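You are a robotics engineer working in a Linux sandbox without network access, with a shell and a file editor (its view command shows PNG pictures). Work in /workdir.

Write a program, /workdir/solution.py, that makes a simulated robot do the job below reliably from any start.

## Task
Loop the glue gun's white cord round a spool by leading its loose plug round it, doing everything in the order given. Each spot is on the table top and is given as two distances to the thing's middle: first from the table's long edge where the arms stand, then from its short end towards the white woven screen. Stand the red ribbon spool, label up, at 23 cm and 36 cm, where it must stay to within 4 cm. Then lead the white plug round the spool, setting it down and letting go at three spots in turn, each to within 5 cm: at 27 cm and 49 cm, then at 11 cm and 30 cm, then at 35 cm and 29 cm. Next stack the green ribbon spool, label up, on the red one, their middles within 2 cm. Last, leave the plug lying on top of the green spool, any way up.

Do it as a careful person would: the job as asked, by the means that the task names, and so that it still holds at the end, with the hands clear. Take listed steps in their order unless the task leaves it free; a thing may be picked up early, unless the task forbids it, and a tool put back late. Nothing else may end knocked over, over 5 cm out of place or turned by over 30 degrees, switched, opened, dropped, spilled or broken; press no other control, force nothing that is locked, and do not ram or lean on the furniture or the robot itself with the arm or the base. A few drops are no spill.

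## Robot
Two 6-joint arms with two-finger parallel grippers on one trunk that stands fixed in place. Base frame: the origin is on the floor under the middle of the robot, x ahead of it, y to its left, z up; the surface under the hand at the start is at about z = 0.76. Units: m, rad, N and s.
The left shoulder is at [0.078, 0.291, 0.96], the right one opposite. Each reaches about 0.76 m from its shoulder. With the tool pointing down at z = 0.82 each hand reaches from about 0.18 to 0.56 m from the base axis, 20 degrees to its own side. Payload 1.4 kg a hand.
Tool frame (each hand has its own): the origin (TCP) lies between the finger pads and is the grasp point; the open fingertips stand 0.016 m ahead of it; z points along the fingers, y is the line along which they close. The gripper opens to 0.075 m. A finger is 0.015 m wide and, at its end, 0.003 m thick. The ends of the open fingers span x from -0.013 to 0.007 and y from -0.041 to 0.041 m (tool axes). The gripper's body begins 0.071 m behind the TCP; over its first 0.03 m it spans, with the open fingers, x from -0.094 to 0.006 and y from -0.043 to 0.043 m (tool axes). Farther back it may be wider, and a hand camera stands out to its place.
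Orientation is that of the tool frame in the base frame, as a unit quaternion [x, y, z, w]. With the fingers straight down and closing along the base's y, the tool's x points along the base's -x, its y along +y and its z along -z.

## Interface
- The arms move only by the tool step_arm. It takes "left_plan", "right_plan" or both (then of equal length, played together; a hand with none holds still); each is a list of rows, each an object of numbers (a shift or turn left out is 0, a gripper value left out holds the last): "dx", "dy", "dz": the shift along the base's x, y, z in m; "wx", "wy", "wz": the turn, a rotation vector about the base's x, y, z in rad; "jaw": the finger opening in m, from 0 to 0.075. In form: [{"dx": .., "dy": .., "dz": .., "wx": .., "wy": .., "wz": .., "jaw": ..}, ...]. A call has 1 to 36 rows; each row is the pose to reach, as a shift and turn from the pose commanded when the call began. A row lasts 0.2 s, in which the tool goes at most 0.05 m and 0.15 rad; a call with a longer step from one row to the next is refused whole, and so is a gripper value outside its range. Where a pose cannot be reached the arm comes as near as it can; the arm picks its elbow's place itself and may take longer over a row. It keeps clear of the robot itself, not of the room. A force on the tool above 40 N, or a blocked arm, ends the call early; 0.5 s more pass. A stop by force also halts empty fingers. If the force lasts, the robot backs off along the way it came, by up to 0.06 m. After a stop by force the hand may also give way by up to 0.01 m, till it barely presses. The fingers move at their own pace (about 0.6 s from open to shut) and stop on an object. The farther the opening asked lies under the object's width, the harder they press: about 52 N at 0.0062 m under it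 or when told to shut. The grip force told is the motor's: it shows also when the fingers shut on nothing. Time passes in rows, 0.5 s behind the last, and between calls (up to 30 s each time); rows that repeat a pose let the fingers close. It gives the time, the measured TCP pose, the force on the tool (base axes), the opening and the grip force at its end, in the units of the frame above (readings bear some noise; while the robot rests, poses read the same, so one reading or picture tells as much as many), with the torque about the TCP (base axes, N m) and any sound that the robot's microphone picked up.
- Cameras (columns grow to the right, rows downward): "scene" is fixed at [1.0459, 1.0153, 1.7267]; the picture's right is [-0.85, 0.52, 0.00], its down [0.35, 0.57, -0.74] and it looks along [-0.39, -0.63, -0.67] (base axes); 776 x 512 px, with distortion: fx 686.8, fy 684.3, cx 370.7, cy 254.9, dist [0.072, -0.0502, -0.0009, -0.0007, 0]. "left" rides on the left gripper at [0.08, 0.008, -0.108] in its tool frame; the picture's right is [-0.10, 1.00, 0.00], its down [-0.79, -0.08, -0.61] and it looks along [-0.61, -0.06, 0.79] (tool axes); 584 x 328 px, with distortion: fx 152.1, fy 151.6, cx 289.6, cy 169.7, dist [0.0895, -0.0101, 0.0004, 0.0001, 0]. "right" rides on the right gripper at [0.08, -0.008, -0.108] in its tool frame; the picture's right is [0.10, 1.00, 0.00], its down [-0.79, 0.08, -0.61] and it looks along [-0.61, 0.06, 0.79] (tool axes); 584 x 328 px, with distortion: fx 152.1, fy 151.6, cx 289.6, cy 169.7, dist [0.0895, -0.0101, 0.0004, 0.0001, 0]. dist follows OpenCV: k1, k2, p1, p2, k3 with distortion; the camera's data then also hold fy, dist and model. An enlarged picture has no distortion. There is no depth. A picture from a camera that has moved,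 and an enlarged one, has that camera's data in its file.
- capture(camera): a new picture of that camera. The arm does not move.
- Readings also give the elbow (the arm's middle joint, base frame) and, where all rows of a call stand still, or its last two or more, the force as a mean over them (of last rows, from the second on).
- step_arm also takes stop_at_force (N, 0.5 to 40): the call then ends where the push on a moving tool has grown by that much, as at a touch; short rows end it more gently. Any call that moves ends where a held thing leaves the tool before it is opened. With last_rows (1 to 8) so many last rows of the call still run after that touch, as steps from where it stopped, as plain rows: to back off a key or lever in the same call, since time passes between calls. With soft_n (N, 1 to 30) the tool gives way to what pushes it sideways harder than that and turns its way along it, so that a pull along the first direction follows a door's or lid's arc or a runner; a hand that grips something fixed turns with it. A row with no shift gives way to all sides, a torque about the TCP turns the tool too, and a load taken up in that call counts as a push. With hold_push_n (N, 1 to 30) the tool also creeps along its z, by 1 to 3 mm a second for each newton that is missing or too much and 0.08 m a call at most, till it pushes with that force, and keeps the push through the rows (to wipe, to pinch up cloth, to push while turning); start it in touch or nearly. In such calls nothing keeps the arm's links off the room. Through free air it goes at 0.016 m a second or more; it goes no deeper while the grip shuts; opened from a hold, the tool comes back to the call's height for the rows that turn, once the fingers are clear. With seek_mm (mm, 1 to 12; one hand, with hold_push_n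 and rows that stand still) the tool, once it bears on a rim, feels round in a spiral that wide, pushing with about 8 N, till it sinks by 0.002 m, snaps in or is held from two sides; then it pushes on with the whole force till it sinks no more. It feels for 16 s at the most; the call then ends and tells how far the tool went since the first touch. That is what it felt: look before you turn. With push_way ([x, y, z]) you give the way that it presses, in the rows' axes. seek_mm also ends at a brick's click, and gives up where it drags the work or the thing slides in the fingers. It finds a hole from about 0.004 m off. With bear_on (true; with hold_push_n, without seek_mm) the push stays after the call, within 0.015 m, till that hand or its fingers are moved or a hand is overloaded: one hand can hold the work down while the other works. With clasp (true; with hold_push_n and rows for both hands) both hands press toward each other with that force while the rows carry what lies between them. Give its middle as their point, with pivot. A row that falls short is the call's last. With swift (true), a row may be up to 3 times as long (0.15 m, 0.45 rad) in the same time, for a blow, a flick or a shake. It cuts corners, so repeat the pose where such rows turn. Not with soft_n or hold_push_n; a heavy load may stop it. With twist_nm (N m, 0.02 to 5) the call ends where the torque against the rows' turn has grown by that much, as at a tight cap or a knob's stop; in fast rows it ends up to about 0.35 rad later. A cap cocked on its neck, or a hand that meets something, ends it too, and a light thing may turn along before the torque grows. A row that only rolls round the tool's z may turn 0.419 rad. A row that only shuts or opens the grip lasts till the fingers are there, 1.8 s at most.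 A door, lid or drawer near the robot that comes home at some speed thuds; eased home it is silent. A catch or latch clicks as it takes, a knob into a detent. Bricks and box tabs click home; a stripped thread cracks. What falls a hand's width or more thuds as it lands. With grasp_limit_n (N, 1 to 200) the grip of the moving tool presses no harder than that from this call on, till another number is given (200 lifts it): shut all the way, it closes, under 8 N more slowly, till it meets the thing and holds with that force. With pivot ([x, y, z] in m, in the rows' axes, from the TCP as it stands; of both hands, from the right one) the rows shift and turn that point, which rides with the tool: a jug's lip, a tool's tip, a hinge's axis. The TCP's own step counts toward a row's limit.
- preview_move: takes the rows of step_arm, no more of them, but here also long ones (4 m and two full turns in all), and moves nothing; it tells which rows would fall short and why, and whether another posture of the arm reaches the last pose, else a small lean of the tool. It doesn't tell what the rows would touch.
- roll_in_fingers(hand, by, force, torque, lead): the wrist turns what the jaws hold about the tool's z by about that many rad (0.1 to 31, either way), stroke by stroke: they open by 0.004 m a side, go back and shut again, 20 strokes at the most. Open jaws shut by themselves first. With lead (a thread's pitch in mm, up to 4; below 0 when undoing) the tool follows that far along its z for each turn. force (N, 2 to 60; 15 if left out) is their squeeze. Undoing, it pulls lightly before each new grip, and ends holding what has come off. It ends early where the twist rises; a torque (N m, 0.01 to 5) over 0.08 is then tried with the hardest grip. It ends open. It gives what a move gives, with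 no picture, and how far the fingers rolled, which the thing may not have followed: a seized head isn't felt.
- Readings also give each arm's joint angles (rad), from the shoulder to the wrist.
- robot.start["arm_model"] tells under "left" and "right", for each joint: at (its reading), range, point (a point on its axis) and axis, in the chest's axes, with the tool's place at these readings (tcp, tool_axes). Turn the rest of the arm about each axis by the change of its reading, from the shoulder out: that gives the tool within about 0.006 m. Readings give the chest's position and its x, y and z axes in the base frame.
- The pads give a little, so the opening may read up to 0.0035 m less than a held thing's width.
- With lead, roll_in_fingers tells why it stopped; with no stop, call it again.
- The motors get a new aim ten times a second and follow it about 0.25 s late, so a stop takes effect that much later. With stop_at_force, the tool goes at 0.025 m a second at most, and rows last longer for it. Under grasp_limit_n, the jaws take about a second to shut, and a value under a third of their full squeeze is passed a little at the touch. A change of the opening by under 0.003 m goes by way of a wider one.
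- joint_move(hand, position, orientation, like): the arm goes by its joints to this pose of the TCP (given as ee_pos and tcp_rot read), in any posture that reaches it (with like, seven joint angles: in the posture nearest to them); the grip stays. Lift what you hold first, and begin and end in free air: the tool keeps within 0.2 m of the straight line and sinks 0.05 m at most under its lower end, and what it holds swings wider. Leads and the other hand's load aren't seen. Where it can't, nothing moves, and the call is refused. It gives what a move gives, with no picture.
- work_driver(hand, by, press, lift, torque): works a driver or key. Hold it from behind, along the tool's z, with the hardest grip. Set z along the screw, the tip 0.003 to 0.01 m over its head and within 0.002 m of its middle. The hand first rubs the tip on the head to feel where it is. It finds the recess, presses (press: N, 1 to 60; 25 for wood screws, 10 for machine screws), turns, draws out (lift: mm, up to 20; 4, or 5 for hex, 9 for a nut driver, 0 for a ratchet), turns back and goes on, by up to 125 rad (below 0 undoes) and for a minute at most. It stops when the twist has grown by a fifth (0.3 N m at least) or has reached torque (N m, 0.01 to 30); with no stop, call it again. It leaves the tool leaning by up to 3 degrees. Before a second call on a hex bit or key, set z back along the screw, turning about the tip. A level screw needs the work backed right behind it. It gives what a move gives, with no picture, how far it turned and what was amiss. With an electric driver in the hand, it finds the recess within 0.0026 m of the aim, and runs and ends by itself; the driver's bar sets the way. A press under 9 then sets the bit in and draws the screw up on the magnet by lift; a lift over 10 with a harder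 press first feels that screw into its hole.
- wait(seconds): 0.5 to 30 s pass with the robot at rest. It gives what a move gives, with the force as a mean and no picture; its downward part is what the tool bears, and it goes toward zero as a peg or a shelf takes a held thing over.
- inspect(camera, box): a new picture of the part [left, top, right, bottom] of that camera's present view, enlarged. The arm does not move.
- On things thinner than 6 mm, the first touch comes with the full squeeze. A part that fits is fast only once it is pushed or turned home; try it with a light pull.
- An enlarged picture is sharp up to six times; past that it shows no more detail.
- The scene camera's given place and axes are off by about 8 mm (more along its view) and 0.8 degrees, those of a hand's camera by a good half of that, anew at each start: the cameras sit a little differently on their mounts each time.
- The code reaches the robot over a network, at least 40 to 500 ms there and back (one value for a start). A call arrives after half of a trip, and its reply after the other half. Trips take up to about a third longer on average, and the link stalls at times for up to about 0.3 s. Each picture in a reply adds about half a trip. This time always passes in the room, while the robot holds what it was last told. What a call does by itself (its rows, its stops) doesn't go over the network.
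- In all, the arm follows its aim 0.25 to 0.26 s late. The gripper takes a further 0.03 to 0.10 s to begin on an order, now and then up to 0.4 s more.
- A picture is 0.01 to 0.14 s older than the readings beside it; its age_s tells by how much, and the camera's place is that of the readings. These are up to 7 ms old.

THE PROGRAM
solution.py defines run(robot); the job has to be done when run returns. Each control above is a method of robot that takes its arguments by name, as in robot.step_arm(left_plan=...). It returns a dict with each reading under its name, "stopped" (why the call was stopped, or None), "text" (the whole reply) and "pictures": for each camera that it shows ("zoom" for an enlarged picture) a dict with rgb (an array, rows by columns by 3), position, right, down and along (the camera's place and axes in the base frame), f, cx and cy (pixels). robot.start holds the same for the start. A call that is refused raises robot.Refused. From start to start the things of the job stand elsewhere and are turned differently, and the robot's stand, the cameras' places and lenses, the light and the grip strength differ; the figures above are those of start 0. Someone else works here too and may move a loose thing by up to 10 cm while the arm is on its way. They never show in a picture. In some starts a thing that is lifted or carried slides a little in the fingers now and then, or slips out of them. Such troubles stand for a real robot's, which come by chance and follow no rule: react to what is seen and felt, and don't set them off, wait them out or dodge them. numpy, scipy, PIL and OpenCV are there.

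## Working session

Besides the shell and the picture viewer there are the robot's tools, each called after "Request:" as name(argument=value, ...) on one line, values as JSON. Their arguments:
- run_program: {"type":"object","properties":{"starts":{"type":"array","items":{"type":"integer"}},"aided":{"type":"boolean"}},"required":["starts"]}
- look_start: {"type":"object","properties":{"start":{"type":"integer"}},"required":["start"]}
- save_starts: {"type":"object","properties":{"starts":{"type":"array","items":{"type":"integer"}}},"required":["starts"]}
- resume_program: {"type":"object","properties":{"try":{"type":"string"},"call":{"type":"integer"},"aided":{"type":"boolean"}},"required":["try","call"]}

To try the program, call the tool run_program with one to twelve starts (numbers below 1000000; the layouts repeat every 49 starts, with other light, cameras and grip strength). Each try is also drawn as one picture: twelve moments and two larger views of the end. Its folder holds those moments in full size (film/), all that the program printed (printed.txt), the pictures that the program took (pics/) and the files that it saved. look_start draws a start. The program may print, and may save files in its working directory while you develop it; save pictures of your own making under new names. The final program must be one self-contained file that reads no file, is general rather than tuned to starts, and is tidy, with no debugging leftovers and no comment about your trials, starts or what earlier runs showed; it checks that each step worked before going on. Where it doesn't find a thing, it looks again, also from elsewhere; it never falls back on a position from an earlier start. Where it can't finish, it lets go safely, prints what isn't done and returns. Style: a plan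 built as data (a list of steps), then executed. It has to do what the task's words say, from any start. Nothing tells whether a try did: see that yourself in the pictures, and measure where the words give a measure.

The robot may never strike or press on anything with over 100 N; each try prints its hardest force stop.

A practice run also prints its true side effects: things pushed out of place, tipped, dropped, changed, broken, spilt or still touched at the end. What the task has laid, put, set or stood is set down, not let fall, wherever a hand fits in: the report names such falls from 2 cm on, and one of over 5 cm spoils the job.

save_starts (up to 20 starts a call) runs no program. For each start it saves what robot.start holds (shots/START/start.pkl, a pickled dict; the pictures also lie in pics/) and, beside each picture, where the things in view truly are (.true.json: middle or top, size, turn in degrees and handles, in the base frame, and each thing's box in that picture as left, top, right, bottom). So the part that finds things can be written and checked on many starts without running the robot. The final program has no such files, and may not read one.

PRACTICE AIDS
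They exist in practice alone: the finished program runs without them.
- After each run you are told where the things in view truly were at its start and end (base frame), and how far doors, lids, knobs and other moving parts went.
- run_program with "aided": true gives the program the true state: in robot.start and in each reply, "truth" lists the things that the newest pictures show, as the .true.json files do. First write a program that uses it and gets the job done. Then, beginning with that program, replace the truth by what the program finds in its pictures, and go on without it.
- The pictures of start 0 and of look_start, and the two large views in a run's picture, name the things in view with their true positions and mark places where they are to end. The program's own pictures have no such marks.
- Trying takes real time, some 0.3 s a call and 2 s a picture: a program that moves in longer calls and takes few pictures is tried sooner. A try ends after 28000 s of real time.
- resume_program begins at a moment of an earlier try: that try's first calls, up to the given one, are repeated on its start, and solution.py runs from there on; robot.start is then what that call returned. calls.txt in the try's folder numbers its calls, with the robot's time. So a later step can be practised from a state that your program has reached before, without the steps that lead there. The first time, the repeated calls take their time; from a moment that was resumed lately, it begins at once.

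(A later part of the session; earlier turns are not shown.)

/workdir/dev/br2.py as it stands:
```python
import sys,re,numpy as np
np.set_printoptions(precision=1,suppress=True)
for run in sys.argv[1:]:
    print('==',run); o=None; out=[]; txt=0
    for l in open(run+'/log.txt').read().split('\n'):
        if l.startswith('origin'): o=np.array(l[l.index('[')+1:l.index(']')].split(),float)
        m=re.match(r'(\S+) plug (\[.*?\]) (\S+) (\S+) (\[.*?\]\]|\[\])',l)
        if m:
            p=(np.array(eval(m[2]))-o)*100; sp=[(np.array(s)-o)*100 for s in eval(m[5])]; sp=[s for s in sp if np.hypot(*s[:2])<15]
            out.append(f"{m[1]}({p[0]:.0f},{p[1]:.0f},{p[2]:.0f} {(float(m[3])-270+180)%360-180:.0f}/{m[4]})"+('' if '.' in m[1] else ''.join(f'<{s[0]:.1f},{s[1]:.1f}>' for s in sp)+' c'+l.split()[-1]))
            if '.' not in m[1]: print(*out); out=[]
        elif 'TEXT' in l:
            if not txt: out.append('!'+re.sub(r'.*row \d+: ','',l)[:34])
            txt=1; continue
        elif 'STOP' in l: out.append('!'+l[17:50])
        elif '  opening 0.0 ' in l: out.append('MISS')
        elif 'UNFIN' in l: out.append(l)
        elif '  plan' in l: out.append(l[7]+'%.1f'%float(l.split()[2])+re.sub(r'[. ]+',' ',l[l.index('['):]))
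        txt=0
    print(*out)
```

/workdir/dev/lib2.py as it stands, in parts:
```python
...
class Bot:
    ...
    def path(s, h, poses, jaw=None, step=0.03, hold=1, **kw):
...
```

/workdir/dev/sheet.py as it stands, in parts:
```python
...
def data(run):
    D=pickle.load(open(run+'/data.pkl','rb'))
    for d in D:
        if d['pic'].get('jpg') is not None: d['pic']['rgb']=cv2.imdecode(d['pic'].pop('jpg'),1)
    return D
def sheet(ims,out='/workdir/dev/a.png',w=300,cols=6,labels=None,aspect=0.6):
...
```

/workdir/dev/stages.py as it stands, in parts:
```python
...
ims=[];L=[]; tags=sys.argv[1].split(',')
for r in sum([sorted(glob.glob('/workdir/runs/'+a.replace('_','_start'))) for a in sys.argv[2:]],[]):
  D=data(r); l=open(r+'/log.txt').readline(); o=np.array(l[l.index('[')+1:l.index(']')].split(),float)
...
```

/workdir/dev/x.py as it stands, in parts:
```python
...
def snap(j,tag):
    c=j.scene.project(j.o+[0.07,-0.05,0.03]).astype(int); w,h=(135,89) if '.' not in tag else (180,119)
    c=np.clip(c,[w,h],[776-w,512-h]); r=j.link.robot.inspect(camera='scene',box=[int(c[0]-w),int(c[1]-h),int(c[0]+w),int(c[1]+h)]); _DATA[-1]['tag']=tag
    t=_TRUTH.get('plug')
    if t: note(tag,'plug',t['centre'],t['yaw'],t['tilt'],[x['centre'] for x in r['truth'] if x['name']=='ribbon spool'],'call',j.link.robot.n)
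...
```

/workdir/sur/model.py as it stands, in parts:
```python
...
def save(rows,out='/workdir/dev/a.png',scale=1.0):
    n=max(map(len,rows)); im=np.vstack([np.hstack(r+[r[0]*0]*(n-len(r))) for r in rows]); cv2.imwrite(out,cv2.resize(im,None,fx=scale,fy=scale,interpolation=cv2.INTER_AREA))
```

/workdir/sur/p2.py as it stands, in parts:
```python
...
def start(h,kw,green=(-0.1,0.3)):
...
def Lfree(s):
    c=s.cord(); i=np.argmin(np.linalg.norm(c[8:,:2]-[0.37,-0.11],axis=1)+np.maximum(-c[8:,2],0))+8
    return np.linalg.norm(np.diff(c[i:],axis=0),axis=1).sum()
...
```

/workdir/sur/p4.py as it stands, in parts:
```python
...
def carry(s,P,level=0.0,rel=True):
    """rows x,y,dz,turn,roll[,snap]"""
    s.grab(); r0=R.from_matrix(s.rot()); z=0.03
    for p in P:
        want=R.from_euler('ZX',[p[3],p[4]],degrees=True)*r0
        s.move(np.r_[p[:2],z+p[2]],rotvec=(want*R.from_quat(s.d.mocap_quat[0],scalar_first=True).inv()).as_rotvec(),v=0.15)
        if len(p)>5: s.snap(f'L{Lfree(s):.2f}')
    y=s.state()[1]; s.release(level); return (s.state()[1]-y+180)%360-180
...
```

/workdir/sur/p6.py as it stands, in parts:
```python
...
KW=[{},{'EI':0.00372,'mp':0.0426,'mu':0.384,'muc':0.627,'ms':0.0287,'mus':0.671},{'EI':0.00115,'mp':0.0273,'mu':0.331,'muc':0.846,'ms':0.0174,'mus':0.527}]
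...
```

View /workdir/dev/a.png

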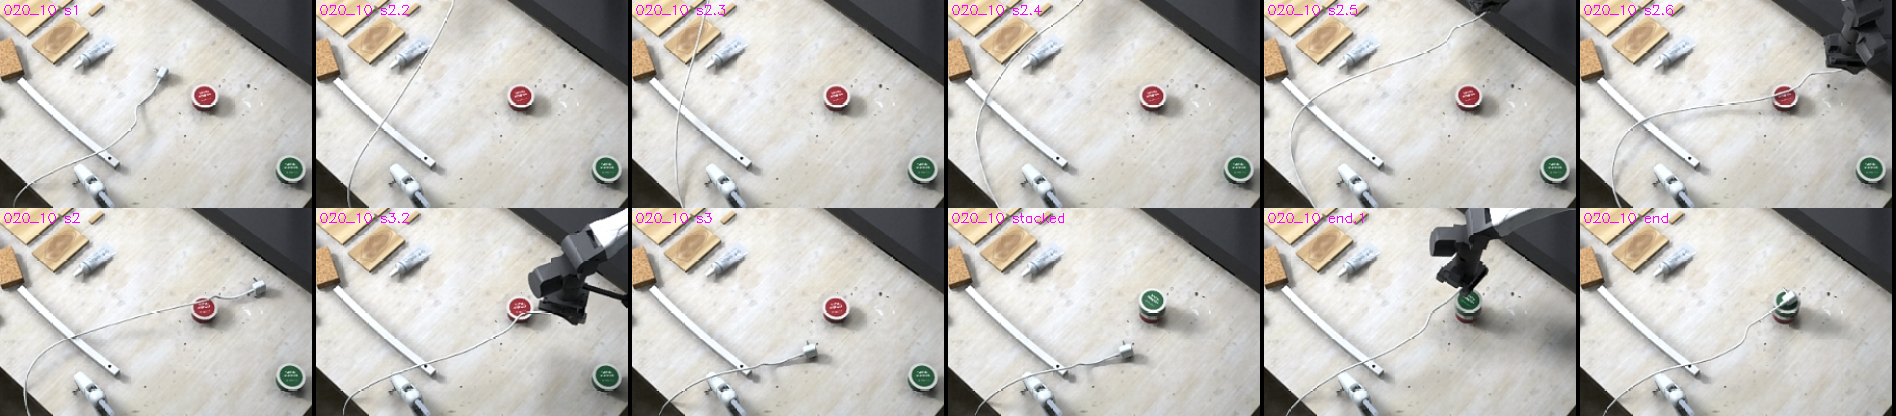

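```bash
cd /workdir/sur && ls && cat model.py p2.py p6.py | cut -c1-260; sed -n 1,12p p7.py | cut -c1-260
```

```text
cmp.py
fit.py
fit2.out
fit2.py
fit3.log
fit3.py
grid.py
model.py
p2.py
p3.py
p4.py
p5.py
p6.py
p7.py
p8.py
p9.py
pol.py
t.py
"""Own rough model of cord, plug and spools. Frame: red spool's goal is the origin, table top z=0."""
import numpy as np, mujoco, cv2
from scipy.spatial.transform import Rotation as R
from scipy.interpolate import CubicSpline
P0=dict(EI=1.9e-3,w=0.03,mp=0.03,ms=0.016,mu=0.35,muc=0.7,mus=0.5,damp=0.15,seg=0.036,pin=0.0095,length=1.12)
def rest_curve(px,py,yaw,deep):
    c=np.radians(yaw+90); d=np.array([np.cos(c),np.sin(c),0]); P=np.array([px,py,0.03])
    e=P+0.03*d; k=e+0.04*d-[0,0,0.004]
    h=abs((np.degrees(c)+180)%360-180)
    ys=k[1]+0.02*d[1]-0.01
    pts=[e,e+0.02*d,k]
    if h>100:
        s=np.sign(d[1]) or 1
        pts+=[[k[0]+0.012,k[1]+s*0.025*min(1,(180-h)/40),0.008]]
        pts+=[[0.5*(k[0]+0.293)+0.02,k[1]+s*0.035*min(1,(180-h)/40),0.004]]
    elif k[0]<0.2: pts+=[[0.5*(k[0]+0.293),0.5*(k[1]+ys)+0.01*d[1],0.008]]
    ye=min(ys-0.04,-0.17)
    if k[0]<0.27: pts+=[[0.293,ys,0.031]]
    pts+=[[0.39,min(0.5*(ys+ye),-0.135),0.018],[0.475,ye,0.004],[0.515,ye+0.01,-0.06],[0.52,ye+0.06,-0.75*deep],[0.52,-0.02,-deep],[0.515,0.105,-0.62*deep],[0.497,0.165,-0.03],[0.46,0.15,0.01],[0.43,0.11,0.016]]
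    pts=np.array(pts,float); t=np.r_[0,np.cumsum(np.linalg.norm(np.diff(pts,axis=0),axis=1))]
    q=CubicSpline(t,pts)(np.linspace(0,t[-1],600)); return P,q
class Sim:
    def __init__(s,px,py,yaw,red=(0,0),green=(-0.1,-0.2),**kw):
        p=s.p={**P0,**kw}
        for dp in np.arange(0.1,0.4,0.005):
            P,q=rest_curve(px,py,yaw,dp)
            if np.linalg.norm(np.diff(q,axis=0),axis=1).sum()>p['length']: break
        L=np.r_[0,np.cumsum(np.linalg.norm(np.diff(q,axis=0),axis=1))]; s.L=L[-1]
        n=int(round(L[-1]/p['seg'])); q=np.stack([np.interp(np.linspace(0,L[-1],n+1),L,q[:,i]) for i in range(3)],1)[::-1]; l=L[-1]/n
        f=lambda v:' '.join('%.6f'%x for x in v); k=p['EI']/l
        x=''
        for i in range(n):
            x+=f'<body name="c{i}" pos="{f(q[i]-(q[i-1] if i else 0))}"><joint type="ball" stiffness="{k}" damping="{k*p["damp"]}" armature="2e-6"/><geom type="capsule" size="0.0025" fromto="0 0 0 {f(q[i+1]-q[i])}" mass="{p["w"]*l}" priority="2" friction="{p["
        x+=f'''<body name="plug" pos="{f(P-q[n-1])}" euler="0 0 {yaw}"><geom type="box" size="0.014 0.016 0.010" mass="{p['mp']*0.9}"/>
        <geom type="box" size="0.0015 0.0015 0.0095" pos="{p['pin']} 0 -0.0205" mass="{p['mp']*0.05}"/><geom type="box" size="0.0015 0.0015 0.0095" pos="-{p['pin']} 0 -0.0205" mass="{p['mp']*0.05}"/>
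        <geom type="capsule" size="0.004" fromto="0 0.017 0 0 0.028 0" mass="0.0005" contype="2" conaffinity="1"/></body>'''+'</body>'*n
        sp=lambda nm,c:f'''<body name="{nm}" pos="{c[0]} {c[1]} 0.017"><freejoint/><geom type="cylinder" size="0.031 0.015" mass="{p['ms']*0.8}"/><geom type="cylinder" priority="1" friction="{p['mus']}" size="0.035 0.001" pos="0 0 0.016" mass="{p['ms']*0.1}"/>
        xml=f'''<mujoco><option timestep="0.004" integrator="implicitfast" cone="elliptic" impratio="10"><flag multiccd="enable"/></option><default><geom friction="{p['mu']} 0.005 0.0001" solref="0.01 1" solimp="0.95 0.99 0.001"/></default><worldbody>
        <geom type="box" size="0.35 0.8 0.015" pos="0.12 -0.44 -0.015"/><geom type="box" size="0.0125 0.18 0.013" pos="0.293 -0.22 0.013"/>
        <geom type="capsule" size="0.002" fromto="0.345 -0.085 0.002 0.375 -0.06 0.05"/><geom type="capsule" size="0.002" fromto="0.395 -0.098 0.002 0.375 -0.06 0.05"/><geom type="capsule" size="0.002" fromto="0.395 -0.098 0.002 0.345 -0.085 0.002"/>
        <geom type="capsule" size="0.012" fromto="0.365 -0.1 0.045 0.395 0.0 0.13"/><geom type="capsule" size="0.013" fromto="0.39 0 0.1 0.42 0.075 0.02"/>
        {x}{sp('red',red)}{sp('green',green)}<body name="hand" mocap="true"/><body name="hold" mocap="true"/><body name="finger" mocap="true" pos="0 0 1"><geom type="capsule" size="0.006" fromto="0 0 -0.01 0 0 0.1" contype="0" conaffinity="2" priority="3" fric
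        <equality><weld body1="hand" body2="plug" active="false" solref="0.01 1" solimp="0.999 0.9999 0.001" relpose="0 0 0 1 0 0 0" torquescale="1"/>{"".join(f'<weld name="w{i}" body1="hand" body2="c{i}" active="false" solref="0.01 1" solimp="0.999 0.9999 0.0
        s.m=mujoco.MjModel.from_xml_string(xml); s.d=mujoco.MjData(s.m); s.n=n; s.frames=[]; s.maxred=0; s.red0=np.array(red); s.run(1.5)
    def run(s,t):
        for _ in range(max(1,int(t/0.04))): mujoco.mj_step(s.m,s.d,10)
        s.maxred=max(s.maxred,np.linalg.norm(s.pos('red')[:2]-s.red0))
    def pos(s,n='plug'): return s.d.body(n).xpos.copy()
    def rot(s,n='plug'): return s.d.body(n).xmat.reshape(3,3).copy()
    def state(s):
        r=s.rot(); return s.pos(),np.degrees(np.arctan2(-r[0,1],r[1,1])),np.degrees(np.arccos(np.clip(r[2,2],-1,1)))
    def cord(s): return np.array([s.pos(f'c{i}') for i in range(s.n)]+[s.pos()])
    def grab(s): s.d.mocap_pos[0]=s.pos(); s.d.mocap_quat[0]=s.d.body('plug').xquat; s.d.eq_active[0]=1
    def hold(s,on): s.d.mocap_pos[1]=s.pos('red'); s.d.mocap_quat[1]=s.d.body('red').xquat; s.d.eq_active[s.n+1]=on; s.run(0.04 if on else 1.5)
    def move(s,pos,turn=0,rotvec=None,v=0.1):
        p0=s.d.mocap_pos[0].copy(); r0=R.from_quat(s.d.mocap_quat[0],scalar_first=True); rv=np.radians([0,0,turn]) if rotvec is None else np.array(rotvec)
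        n=int(max(np.linalg.norm(pos-p0)/v,np.linalg.norm(rv)/0.7)/0.04)+1
        for a in np.linspace(0,1,n+1)[1:]:
            s.d.mocap_pos[0]=p0+a*(pos-p0); s.d.mocap_quat[0]=(R.from_rotvec(a*rv)*r0).as_quat(scalar_first=True); s.run(0.04)
    def grabcord(s,x):
        c=s.cord(); i=int(np.argmin(abs(c[:-1,0]-x)+(c[:-1,2]<-0.002))); s.d.mocap_pos[0]=c[i]; s.d.mocap_quat[0]=s.d.body(f'c{i}').xquat; s.d.eq_active[1+i]=1; return (s.n-i)*s.L/s.n+0.03
    def drop(s): s.run(0.5); s.d.eq_active[:s.n+1]=0; s.run(2.0)
    def sweep(s,pts,v=0.1):
        s.d.mocap_pos[2]=[*pts[0],0]
        for a,b in zip(pts,pts[1:]):
            a,b=np.array(a),np.array(b)
            for t in np.linspace(0,1,int(np.linalg.norm(b-a)/v/0.008)+2): s.d.mocap_pos[2][:2]=a+t*(b-a); mujoco.mj_step(s.m,s.d,2)
        s.run(0.2)
    def unsweep(s):
        for z in np.linspace(0,0.12,15): s.d.mocap_pos[2][2]=z; s.run(0.04)
        s.d.mocap_pos[2]=[0,0,1]; s.run(0.5)
    def height(s):
        pts=np.array([[x*0.014,y*0.016,z*0.01] for x in(-1,1) for y in(-1,1) for z in(-1,1)]+[[x*0.011,y*0.0015,-0.03] for x in(-1,1) for y in(-1,1)]+[[0,0.03,0]])
        return -(pts@s.rot().T)[:,2].min()
    def release(s,level=0.0):
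        s.move(np.r_[s.d.mocap_pos[0][:2],level+s.height()+0.0003]); s.run(1.0); s.d.eq_active[0]=0; s.run(2.5)
    def put(s,n,pos):
        a=s.m.jnt_qposadr[s.m.body(n).jntadr[0]]; s.d.qpos[a:a+7]=[*pos,1,0,0,0]; s.run(1.0)
    def winding(s):
        c=s.cord()[:,:2]-s.pos('red')[:2]; c=c[np.linalg.norm(c,axis=1)>0.036]; a=np.unwrap(np.arctan2(c[:,1],c[:,0])); return np.degrees(a[-1]-a[0])
    def snap(s,tag=''):
        im=np.full((200,230,3),255,np.uint8); T=lambda p:(int(80+p[0]*280),int(75-p[1]*280))
        cv2.rectangle(im,T((-0.23,0.36)),T((0.47,-0.4)),(200,200,200),1); cv2.rectangle(im,T((0.28,-0.04)),T((0.305,-0.4)),(150,150,150),1); cv2.line(im,T((0.37,-0.09)),T((0.42,0.1)),(150,150,150),3)
        for g in((0.04,-0.13),(-0.12,0.06),(0.12,0.07),): cv2.circle(im,T(g),14,(225,225,225),1)
        cv2.circle(im,T((0,0)),1,(0,0,0),-1); cv2.circle(im,T(s.pos('red')),10,(0,0,220),1); cv2.circle(im,T(s.pos('green')),10,(0,160,0),1)
        c=s.cord()
        for a,b in zip(c,c[1:]):
            z=(a[2]+b[2])/2; cv2.line(im,T(a),T(b),(180,180,180) if z<-0.003 else (0,0,0) if z<0.006 else (255,80,0) if z<0.034 else (200,0,255),2)
        r=s.rot(); P=s.pos(); cv2.circle(im,T(P),4,(0,120,255),-1); cv2.line(im,T(P),T(P-0.04*r[:,2]),(0,0,0),1)
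        cv2.putText(im,f'{tag} t{s.state()[2]:.0f} z{P[2]*1000:.0f}',(2,12),0,0.42,(0,0,0),1); s.frames.append(im)
def save(rows,out='/workdir/dev/a.png',scale=1.0):
    n=max(map(len,rows)); im=np.vstack([np.hstack(r+[r[0]*0]*(n-len(r))) for r in rows]); cv2.imwrite(out,cv2.resize(im,None,fx=scale,fy=scale,interpolation=cv2.INTER_AREA))
from pol import *
import pickle,copy,os,time
def start(h,kw,green=(-0.1,0.3)):
    s=Sim(0.19,-0.11,h+270,green=green,**kw)
    fn=f'/tmp/s1_{h}_{sorted(kw.items())}.pkl'
    if os.path.exists(fn):
        s.d.qpos[:]=pickle.load(open(fn,'rb')); s.d.qvel[:]=0; s.run(0.2)
    else:
        lead(s,[np.r_[s.pos()[:2],0.03],np.r_[S1+[-0.03,-0.01],0.04],S1],[0,0,0])
        for i in range(2):
            if err(s,S1)>3: lead(s,[S1],[0])
        pickle.dump(s.d.qpos.copy(),open(fn,'wb'))
    s.maxred=0; return s
def Lfree(s):
    c=s.cord(); i=np.argmin(np.linalg.norm(c[8:,:2]-[0.37,-0.11],axis=1)+np.maximum(-c[8:,2],0))+8
    return np.linalg.norm(np.diff(c[i:],axis=0),axis=1).sum()
def go(s,P,snapat=(),level=0.0):
    s.grab(); t0=0; z=s.height()
    for i,p in enumerate(P):
        if p[0]=='sweep': s.sweep(p[1]); s.snap(f'L{Lfree(s):.2f}'); s.unsweep(); continue
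        s.move(np.r_[p[:2],z+(p[3] if len(p)>3 else 0.008)],p[2]-t0,v=0.12); t0=p[2]
        if i in snapat: s.snap(f'L{Lfree(s):.2f}')
    y=s.state()[1]; s.release(level); return (s.state()[1]-y+180)%360-180
def f6(a):
    h,kw,o=a; s=start(h,kw); L=[f'{h:4d}']
    red=lambda:f'red{s.maxred*100:.1f}'
    r=go(s,o['P2'],o['s2']); L+=['|',err(s,S2),f'r{r:.0f}',red(),f'L{Lfree(s):.2f}']; s.snap(f'h{h}')
    r=go(s,o['P3'],o['s3']); L+=['|',err(s,S3),f'r{r:.0f}',red(),f'L{Lfree(s):.2f}',f'w{s.winding():.0f}']; s.snap()
    s.put('green',s.pos('red')+[0,0,0.0345]); g=s.pos('green')[:2]; p=s.pos()
    r=go(s,[[p[0],p[1],o['t4'][0],0.085],[g[0],g[1],o['t4'][1],0.085]],level=0.068); L+=['|',ontop(s),f'r{r:.0f}',red(),f'w{s.winding():.0f}']; s.snap()
    return L,s.frames
if __name__=='__main__':
    t=time.time()
    o=dict(P2=[[-0.05,-0.15,-20],[-0.17,-0.12,-90],[-0.19,0.0,-150],[-0.19,0.07,-180],[-0.13,0.055,-130],[-0.12,0.05,-85]],s2=[3],
           P3=[[-0.14,0.08,-60],[-0.1,0.14,-130],[0.0,0.13,-150],[0.09,0.1,-130],[0.1,0.09,-90]],s3=[2],t4=[0,20])
    test(f6,{},o,scale=0.72); print(time.time()-t)
from p4 import *
KW=[{},{'EI':0.00372,'mp':0.0426,'mu':0.384,'muc':0.627,'ms':0.0287,'mus':0.671},{'EI':0.00115,'mp':0.0273,'mu':0.331,'muc':0.846,'ms':0.0174,'mus':0.527}]
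def stacked(h,k):
    s=start(h,KW[k],(0.1,0.33)); fn=f'/tmp/st_{h}_{k}.pkl'
    if os.path.exists(fn): s.d.qpos[:]=pickle.load(open(fn,'rb')); s.d.qvel[:]=0; s.run(0.2)
    else:
        carry(s,eval(O['P2'].replace('(-0.25,-0.58,0.26','(-0.25,-0.58,0.18')))
        if h<-10: carry(s,eval(O['P3']))
        else: carry(s,[(-0.15,0.08,0.13,0,0),(0,0.15,0.15,-20,0),(0.18,0.06,0.13,-50,0),(0.15,0.06,0.01,-50,0)])
        s.put('green',s.pos('red')+[0,0,0.0345]); pickle.dump(s.d.qpos.copy(),open(fn,'wb'))
    s.frames=[]; return s
def goto(s,pos,rot): s.move(np.array(pos),rotvec=(rot*R.from_quat(s.d.mocap_quat[0],scalar_first=True).inv()).as_rotvec(),v=0.15)
def final(s,turn,tilt,over,high=0.13,off=(0,0),roll=0):
    """tilt: nose-up about the axis across the main direction (heading ~65)"""
    g=s.pos('green')[:2]+off; p=s.pos(); r0=R.from_matrix(s.rot()); s.grab()
    r=R.from_rotvec(np.radians(roll)*np.r_[pol(245,1),0])*R.from_rotvec(np.radians(tilt)*np.r_[pol(-25,1),0])*R.from_euler('z',turn,degrees=True)*r0
    goto(s,[p[0]*0.9,p[1]*0.9,high],r0); goto(s,[*(g+over),high],r); goto(s,[*g,0.105],r); s.release(0.068)
    d=(R.from_matrix(s.rot())*r.inv()).as_rotvec()
    return ontop(s),np.degrees(d).round(),((s.pos()[:2]-g)*100).round(1),round(s.winding()),round(s.pos('green')[2]*100)
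def job(a):
    h,k=a; s=stacked(h,k); q=s.d.qpos.copy(); out=[f'{h:4d} {k} red{np.linalg.norm(s.pos("red")[:2])*100:.0f} t{s.state()[2]:.0f}']; s.snap(f'h{h}')
    for tilt in(0,20):
        o=''
        for turn in(60,40,20,0,-20,-40):
            s.d.qpos[:]=q; s.d.qvel[:]=0; s.d.eq_active[:]=0; s.run(0.1); r=final(s,turn,tilt,np.array([-0.02,-0.03]))
            o+=('Y' if r[0] else 'g' if r[4]<5 else '.')+'%4d '%r[1][2]
            if tilt and turn in(40,0): s.snap()
        out.append(o)
    return out,s.frames
if __name__=='__main__':
    with Pool(2) as p: r=p.map(job,[(h,k) for k in(0,1) for h in(-165,-140,-110,-55,-20,20,60,100,150)],1)
    for L,_ in r: print(*L,sep=' | ')
    save([list(x) for x in zip(*[fr for _,fr in r[:9]])],scale=0.9)
from p6 import *
def relax(s,T=2.0):
    """let the held plug turn freely about its middle; returns the force the cord puts on it"""
    s.m.eq_data[0][10]=0.0; s.run(T); f=s.d.efc_force[:3].copy(); s.d.mocap_quat[0]=s.d.body('plug').xquat; s.m.eq_data[0][10]=1.0; return f
def stacked2(h,k,mode):
    if mode=='full': return stacked(h,k)
    s=start(h,KW[k],(0.1,0.33)); fn=f'/tmp/st_{h}_{k}_{mode}.pkl'
    if os.path.exists(fn): s.d.qpos[:]=pickle.load(open(fn,'rb')); s.d.qvel[:]=0; s.run(0.2)
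    else:
        carry(s,[(-0.05,-0.15,0.01,0,0),(-0.2,-0.15,0.02,-20,0),(-0.2,-0.03,0.02,-60,0),(-0.16,0.06,0.01,-80,0),(-0.13,0.05,0.01,-60,0)])
        carry(s,[(-0.12,0.12,0.01,-50,0),(0,0.15,0.01,-100,0),(0.1,0.09,0.01,-110,0),(0.1,0.085,0.01,-80,0)])
        s.put('green',s.pos('red')+[0,0,0.0345]); pickle.dump(s.d.qpos.copy(),open(fn,'wb'))
```

```bash
cd /workdir/sur && cat > q1.py <<'EOF'
from p7 import *
def job(a):
    h,k=a; s=start(h,KW[k],(0.01,0.28)); s.frames=[]; s.snap(f'k{k} h{h}')
    carry(s,[(0.02,-0.14,0.07,0,0),(-0.05,-0.15,0.08,10,0),(-0.14,-0.33,0.22,16,0),(-0.166,-0.54,0.3,21,0,1),(-0.15,-0.3,0.23,7,0,1),(-0.196,-0.1,0.115,-28,0,1),(-0.18,0.08,0.04,-62,0,1),(-0.13,0.064,0.01,-57,0)]); s.snap(f'L{Lfree(s):.2f}')
    carry(s,[(-0.15,0.08,0.13,0,0),(0,0.15,0.15,-30,0,1),(0.126,0.09,0.13,-65,0),(0.142,0.064,0.01,-76,0)]); s.snap(f'L{Lfree(s):.2f}')
    return s.frames
if __name__=='__main__':
    t=time.time()
    with Pool(2) as p: r=p.map(job,[(12,0),(12,1),(12,2),(-110,0)],1)
    save(r); print(time.time()-t)
EOF
python3 q1.py
```

```text
8.99318528175354
```

View /workdir/dev/a.png

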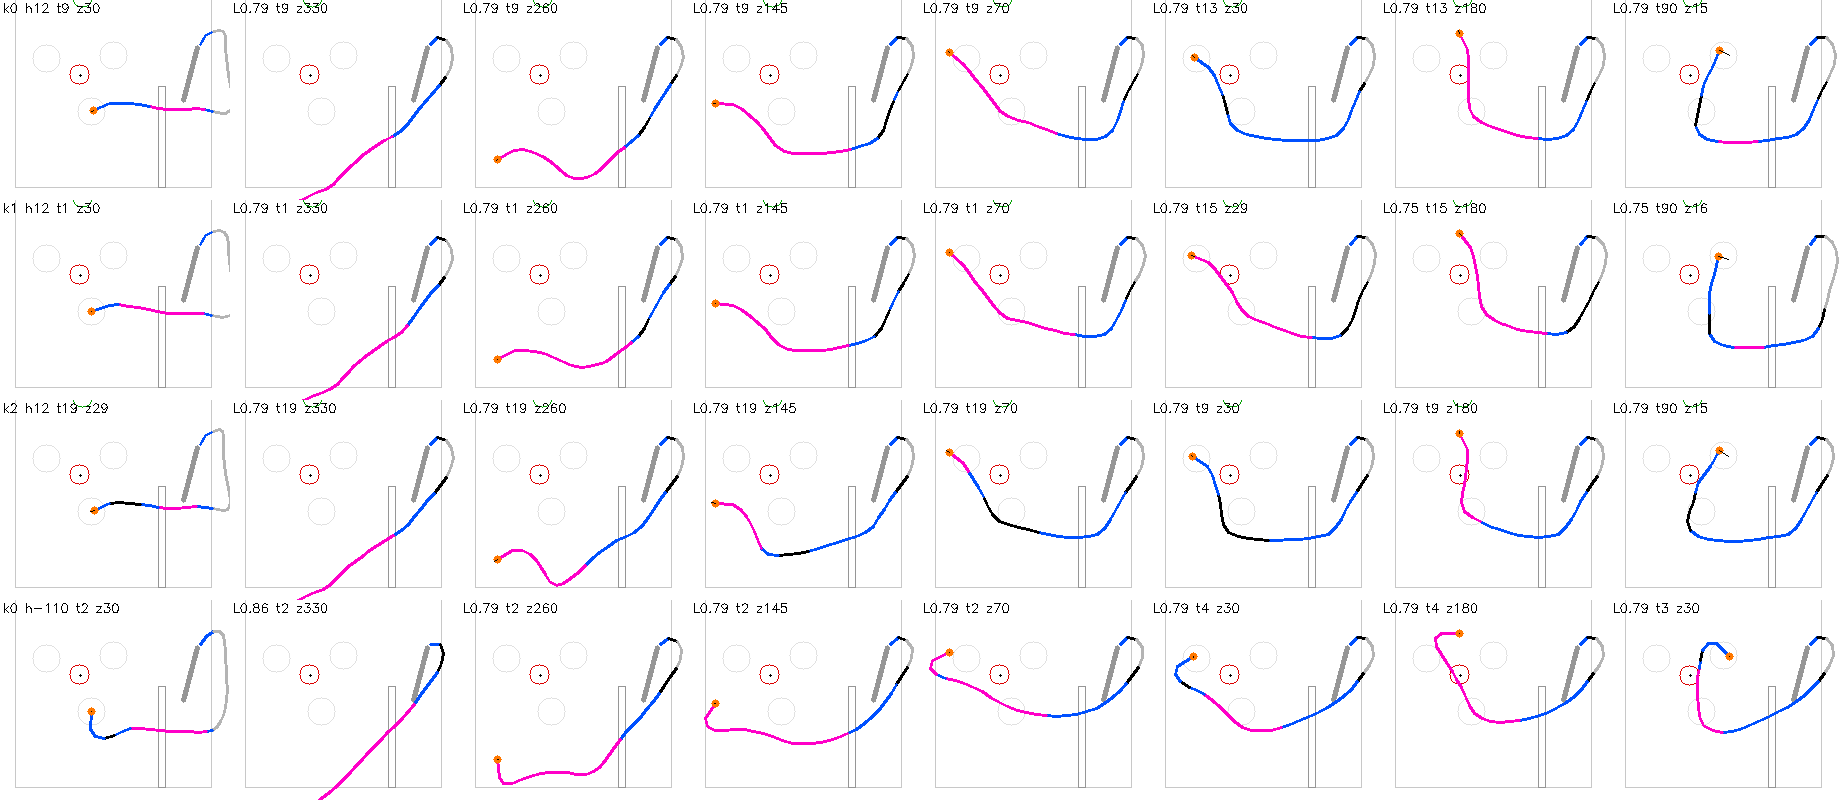

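```bash
cd /workdir/dev && cat > whole.py <<'EOF'
import sys; sys.path.insert(0,'/workdir/dev')
from sheet import *
import glob
ims=[];L=[]; tags=sys.argv[1].split(',')
for r in sum([sorted(glob.glob('/workdir/runs/'+a.replace('_','_start'))) for a in sys.argv[2:]],[]):
  D=data(r)
  for t in tags:
    d=[d for d in D if d['cam']=='scene' and d['tag']==t][-1]; ims.append(d['pic']['rgb'][40:480,60:520]); L.append(t)
sheet(ims,w=460,cols=4,labels=L,aspect=0.95)
EOF
python3 whole.py start,s1,s2.2,s2.3,s2.4,s2.5,s2,s3 020_10
```

```text
(no output)
```

View /workdir/dev/a.png

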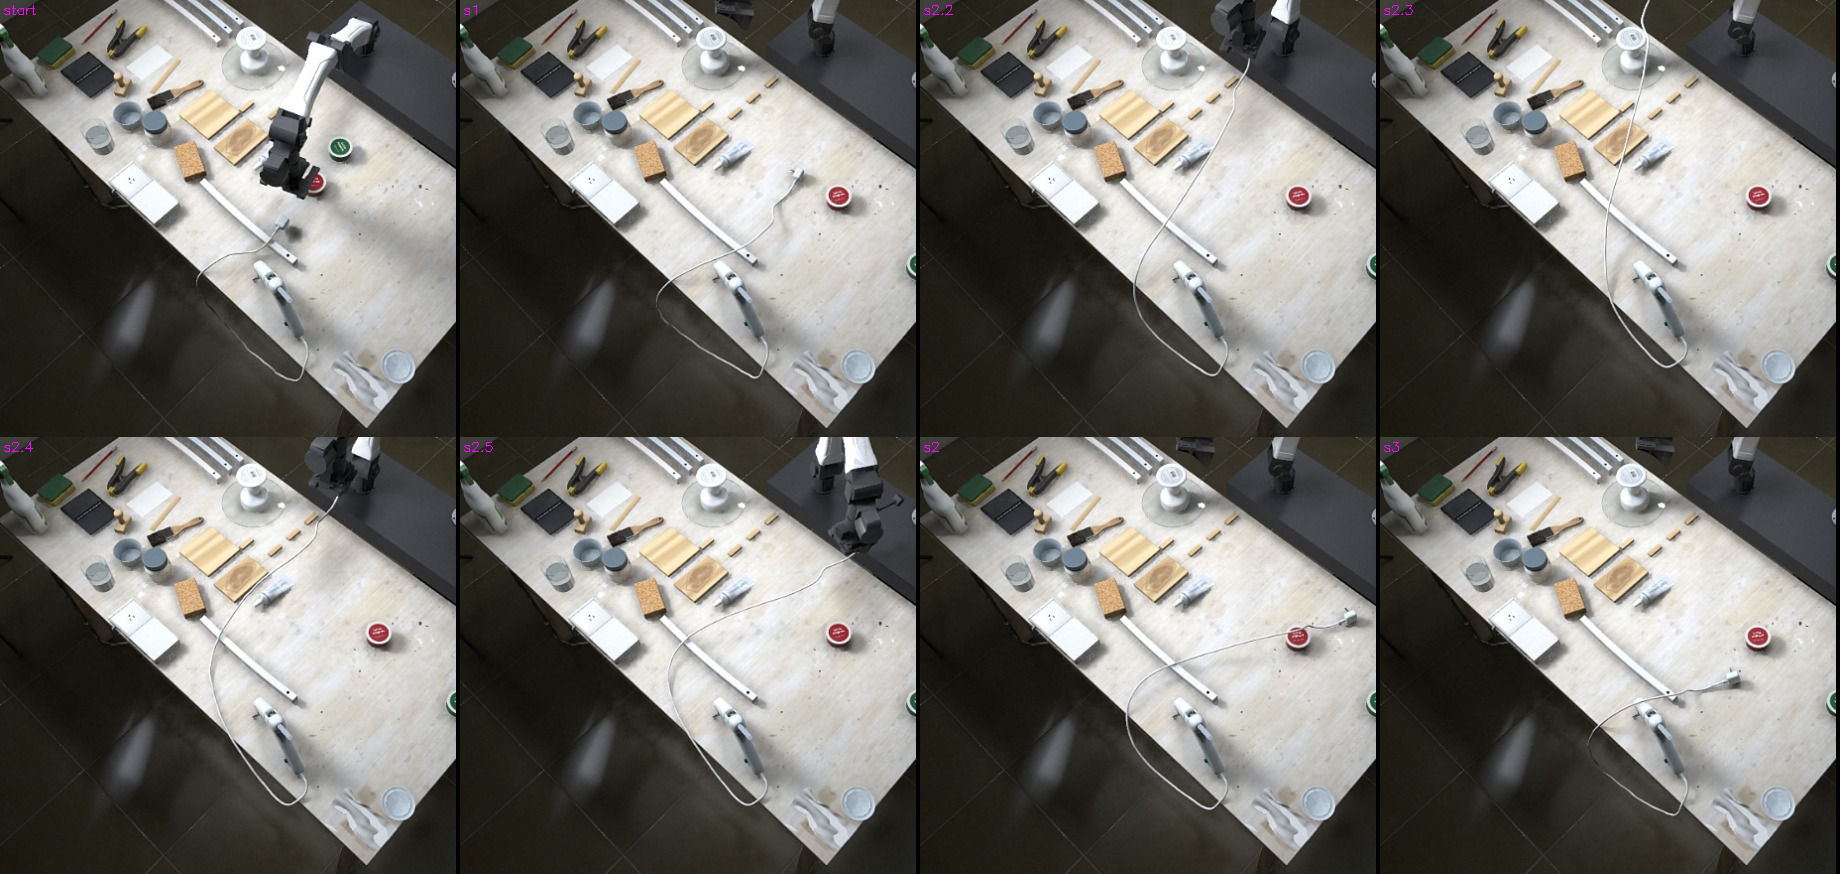

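```bash
cd /workdir && for r in 020_start0 020_start10 018_start11 018_start13 018_start44; do echo $r $(stat -c '%y' runs/$r/solution.py | cut -c12-19) $(ls -l --time-style=full-iso runs/$r/pics | awk 'NR==2{a=$7} END{print substr(a,1,8), substr($7,1,8)}') $(stat -c '%y' runs/$r/log.txt runs/$r/film.png| cut -c12-19) $(tail -1 runs/$r/calls.txt | cut -c1-60); done; sed -n 100,135p runs/020_start10/calls.txt | cut -c1-70 | tr '\n' '|'; ls -l --time-style=full-iso runs/020_start10/pics | awk 'NR>1{print substr($7,1,8),$9}' | grep png | sed -n '1~6p' | tr '\n' ' '
```

```text
020_start0 20:57:53 00:00:00 00:00:00 21:02:41 00:00:00 125 279.2 s inspect
020_start10 20:57:54 00:00:00 00:00:00 21:07:48 00:00:00 234 473.1 s capture
018_start11 19:48:28 00:00:00 00:00:00 19:57:01 00:00:00 207 340.1 s capture
018_start13 19:48:29 00:00:00 00:00:00 19:56:57 00:00:00 202 333.2 s capture
018_start44 19:49:51 00:00:00 00:00:00 19:56:43 00:00:00 189 270.8 s capture
100 205.0 s step_arm|101 205.4 s capture|102 207.1 s step_arm|103 207.4 s capture|104 209.1 s step_arm|105 210.4 s step_arm|106 211.7 s step_arm|107 213.0 s step_arm|108 214.3 s step_arm|109 215.6 s step_arm|110 217.5 s step_arm|111 220.1 s step_arm|112 220.4 s inspect|113 227.2 s step_arm|114 228.4 s step_arm|115 228.8 s capture|116 233.1 s step_arm|117 234.8 s step_arm|118 235.1 s inspect|119 239.7 s step_arm|120 240.9 s step_arm|121 241.4 s inspect|122 247.8 s step_arm|123 249.1 s step_arm|124 250.4 s step_arm|125 253.3 s step_arm|126 255.7 s step_arm|127 256.1 s capture|128 258.2 s step_arm|129 258.6 s capture|130 262.6 s step_arm|131 262.9 s capture|132 266.8 s step_arm|133 267.1 s capture|134 271.1 s step_arm|135 271.4 s capture|00:00:00 000_left.png 00:00:00 013_zoom.png 00:00:00 029_zoom.png 00:00:00 073_zoom.png 00:00:00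 091_scene.png 00:00:00 118_zoom.png 00:00:00 143_zoom.png 00:00:00 162_scene.png 00:00:00 183_zoom.png 00:00:00 198_scene.png 00:00:00 233_zoom.png 00:00:00 251_scene.png 
```

```bash
cd /workdir && for r in runs/016* runs/017* runs/018*; do python3 dev/br2.py $r | grep -o '^== .*\|\(s1\|s2\|s3\|stacked\|end\)([^)]*)\(<[^>]*>\)*' | tr '\n' ' ' | sed 's/runs\///; s/start/_/'; echo; done; grep -n "lead(j" runs/016_start0/solution.py runs/017_start0/solution.py | cut -c1-220
```

```text
== 016__0 
== 016__10 
== 016__11 
== 017__0 s1(5,-13,2 -102/2)<0.6,-1.5><0.3,0.6> s2(-12,7,2 -163/8)<0.6,-1.5><0.3,0.6> s3(3,15,2 130/26)<2.0,1.2><1.6,3.1> end(1,3,9 91/61)<2.1,1.2><1.7,3.2> 
== 017__17 s1(24,-13,2 3/2)<-1.0,0.6><0.0,0.0> 
== 017__45 s1(5,-13,2 67/11)<0.2,-0.1><0.7,-0.5> s2(-10,-9,2 57/9)<0.2,-0.1><0.7,-0.5> s3(-10,-9,2 60/9)<0.2,-0.1><0.7,-0.5> end(-6,-12,2 89/9)<0.2,-0.1><0.7,-0.5> 
== 017__48 s1(7,-14,2 -33/19)<0.1,0.0><-5.1,-7.6> s2(-12,6,2 -143/63)<0.1,0.0> s3(2,13,2 155/63)<0.1,0.0> end(2,-1,5 118/56)<0.1,0.0> 
== 018__11 s1(8,-17,2 85/1)<0.3,0.0> s2(-10,7,2 79/3) s3(12,6,2 47/0) stacked(12,6,2 47/0)<0.1,-0.4> end(4,-6,2 69/2)<0.1,-0.4> 
== 018__13 s1(4,-14,2 133/4)<0.1,-0.7> s2(-13,5,2 46/47)<-0.7,4.3> s3(8,10,2 -51/49)<7.3,-2.2> stacked(8,10,2 -51/49)<7.3,-2.2><7.0,-2.8> end(8,-2,8 -71/49)<7.4,-2.2><7.3,-3.0> 
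== 018__44 s1(4,-14,2 -131/2)<0.5,0.0> s2(-12,6,2 -173/2)<0.5,0.0> s3(10,9,2 99/31)<2.5,0.6> stacked(10,9,2 99/38)<2.6,0.7><1.9,0.2> end(11,8,2 110/27)<3.0,1.0><2.2,0.5> 
== 018__45 s1(5,-14,2 61/11)<0.4,-0.3> s2(-12,3,2 24/10)<0.8,5.9> s3(8,8,2 1/59) stacked(8,8,2 1/59) end(19,5,5 8/2) 
== 018__48 s1(6,-15,2 -33/20)<-0.1,0.1> s2(-13,6,2 -124/56)<-0.1,0.1> s3(10,9,2 154/62)<-0.1,0.1> stacked(10,9,2 154/62)<-0.1,0.1><0.4,-0.6> end(1,10,2 -171/65)<-0.1,0.1><0.4,-0.6> 
== 018__6 s1(5,-14,2 48/61)<0.5,-0.1> s2(33,-34,2 -163/67)<0.5,-0.1> 
runs/017_start0/solution.py:856:def lead(j,P,hands,level=0.0,mid=None,tag=''):
runs/017_start0/solution.py:888:        lead(j,[(0.01,-0.14,0,0.03),(0.04,-0.13,0)],j.hands,tag='s1')
runs/017_start0/solution.py:889:        lead(j,[(-0.05,-0.13,-10),(-0.13,-0.06,-40),(-0.13,0.0,-90),(-0.12,0.06,-95)],[left],mid=(2,sweep),tag='s2')
runs/017_start0/solution.py:890:        lead(j,[(-0.1,0.12,-50),(-0.04,0.14,-100),(0.02,0.12,-90)],[left],tag='s3')
runs/017_start0/solution.py:892:        lead(j,[(0.02,0.1,-20,0.085),(g[0]-0.02,g[1]-0.03,-60,0.085),(g[0],g[1],-40,0.085)],[left],level=0.068,tag='end')Traceback (most recent call last):
  File "/workdir/dev/br2.py", line 9, in <module>
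    p=(np.array(eval(m[2]))-o)*100; sp=[(np.array(s)-o)*100 for s in eval(m[5])]; sp=[s for s in sp if np.hypot(*s[:2])<15]
       ~~~~~~~~~~~~~~~~~~~~^~
TypeError: unsupported operand type(s) for -: 'float' and 'NoneType'
Traceback (most recent call last):
  File "/workdir/dev/br2.py", line 9, in <module>
    p=(np.array(eval(m[2]))-o)*100; sp=[(np.array(s)-o)*100 for s in eval(m[5])]; sp=[s for s in sp if np.hypot(*s[:2])<15]
       ~~~~~~~~~~~~~~~~~~~~^~
TypeError: unsupported operand type(s) for -: 'float' and 'NoneType'
Traceback (most recent call last):
  File "/workdir/dev/br2.py", line 9, in <module>
    p=(np.array(eval(m[2]))-o)*100; sp=[(np.array(s)-o)*100 for s in eval(m[5])]; sp=[s for s in sp if np.hypot(*s[:2])<15]
       ~~~~~~~~~~~~~~~~~~~~^~
TypeError: unsupported operand type(s) for -: 'float' and 'NoneType'
```

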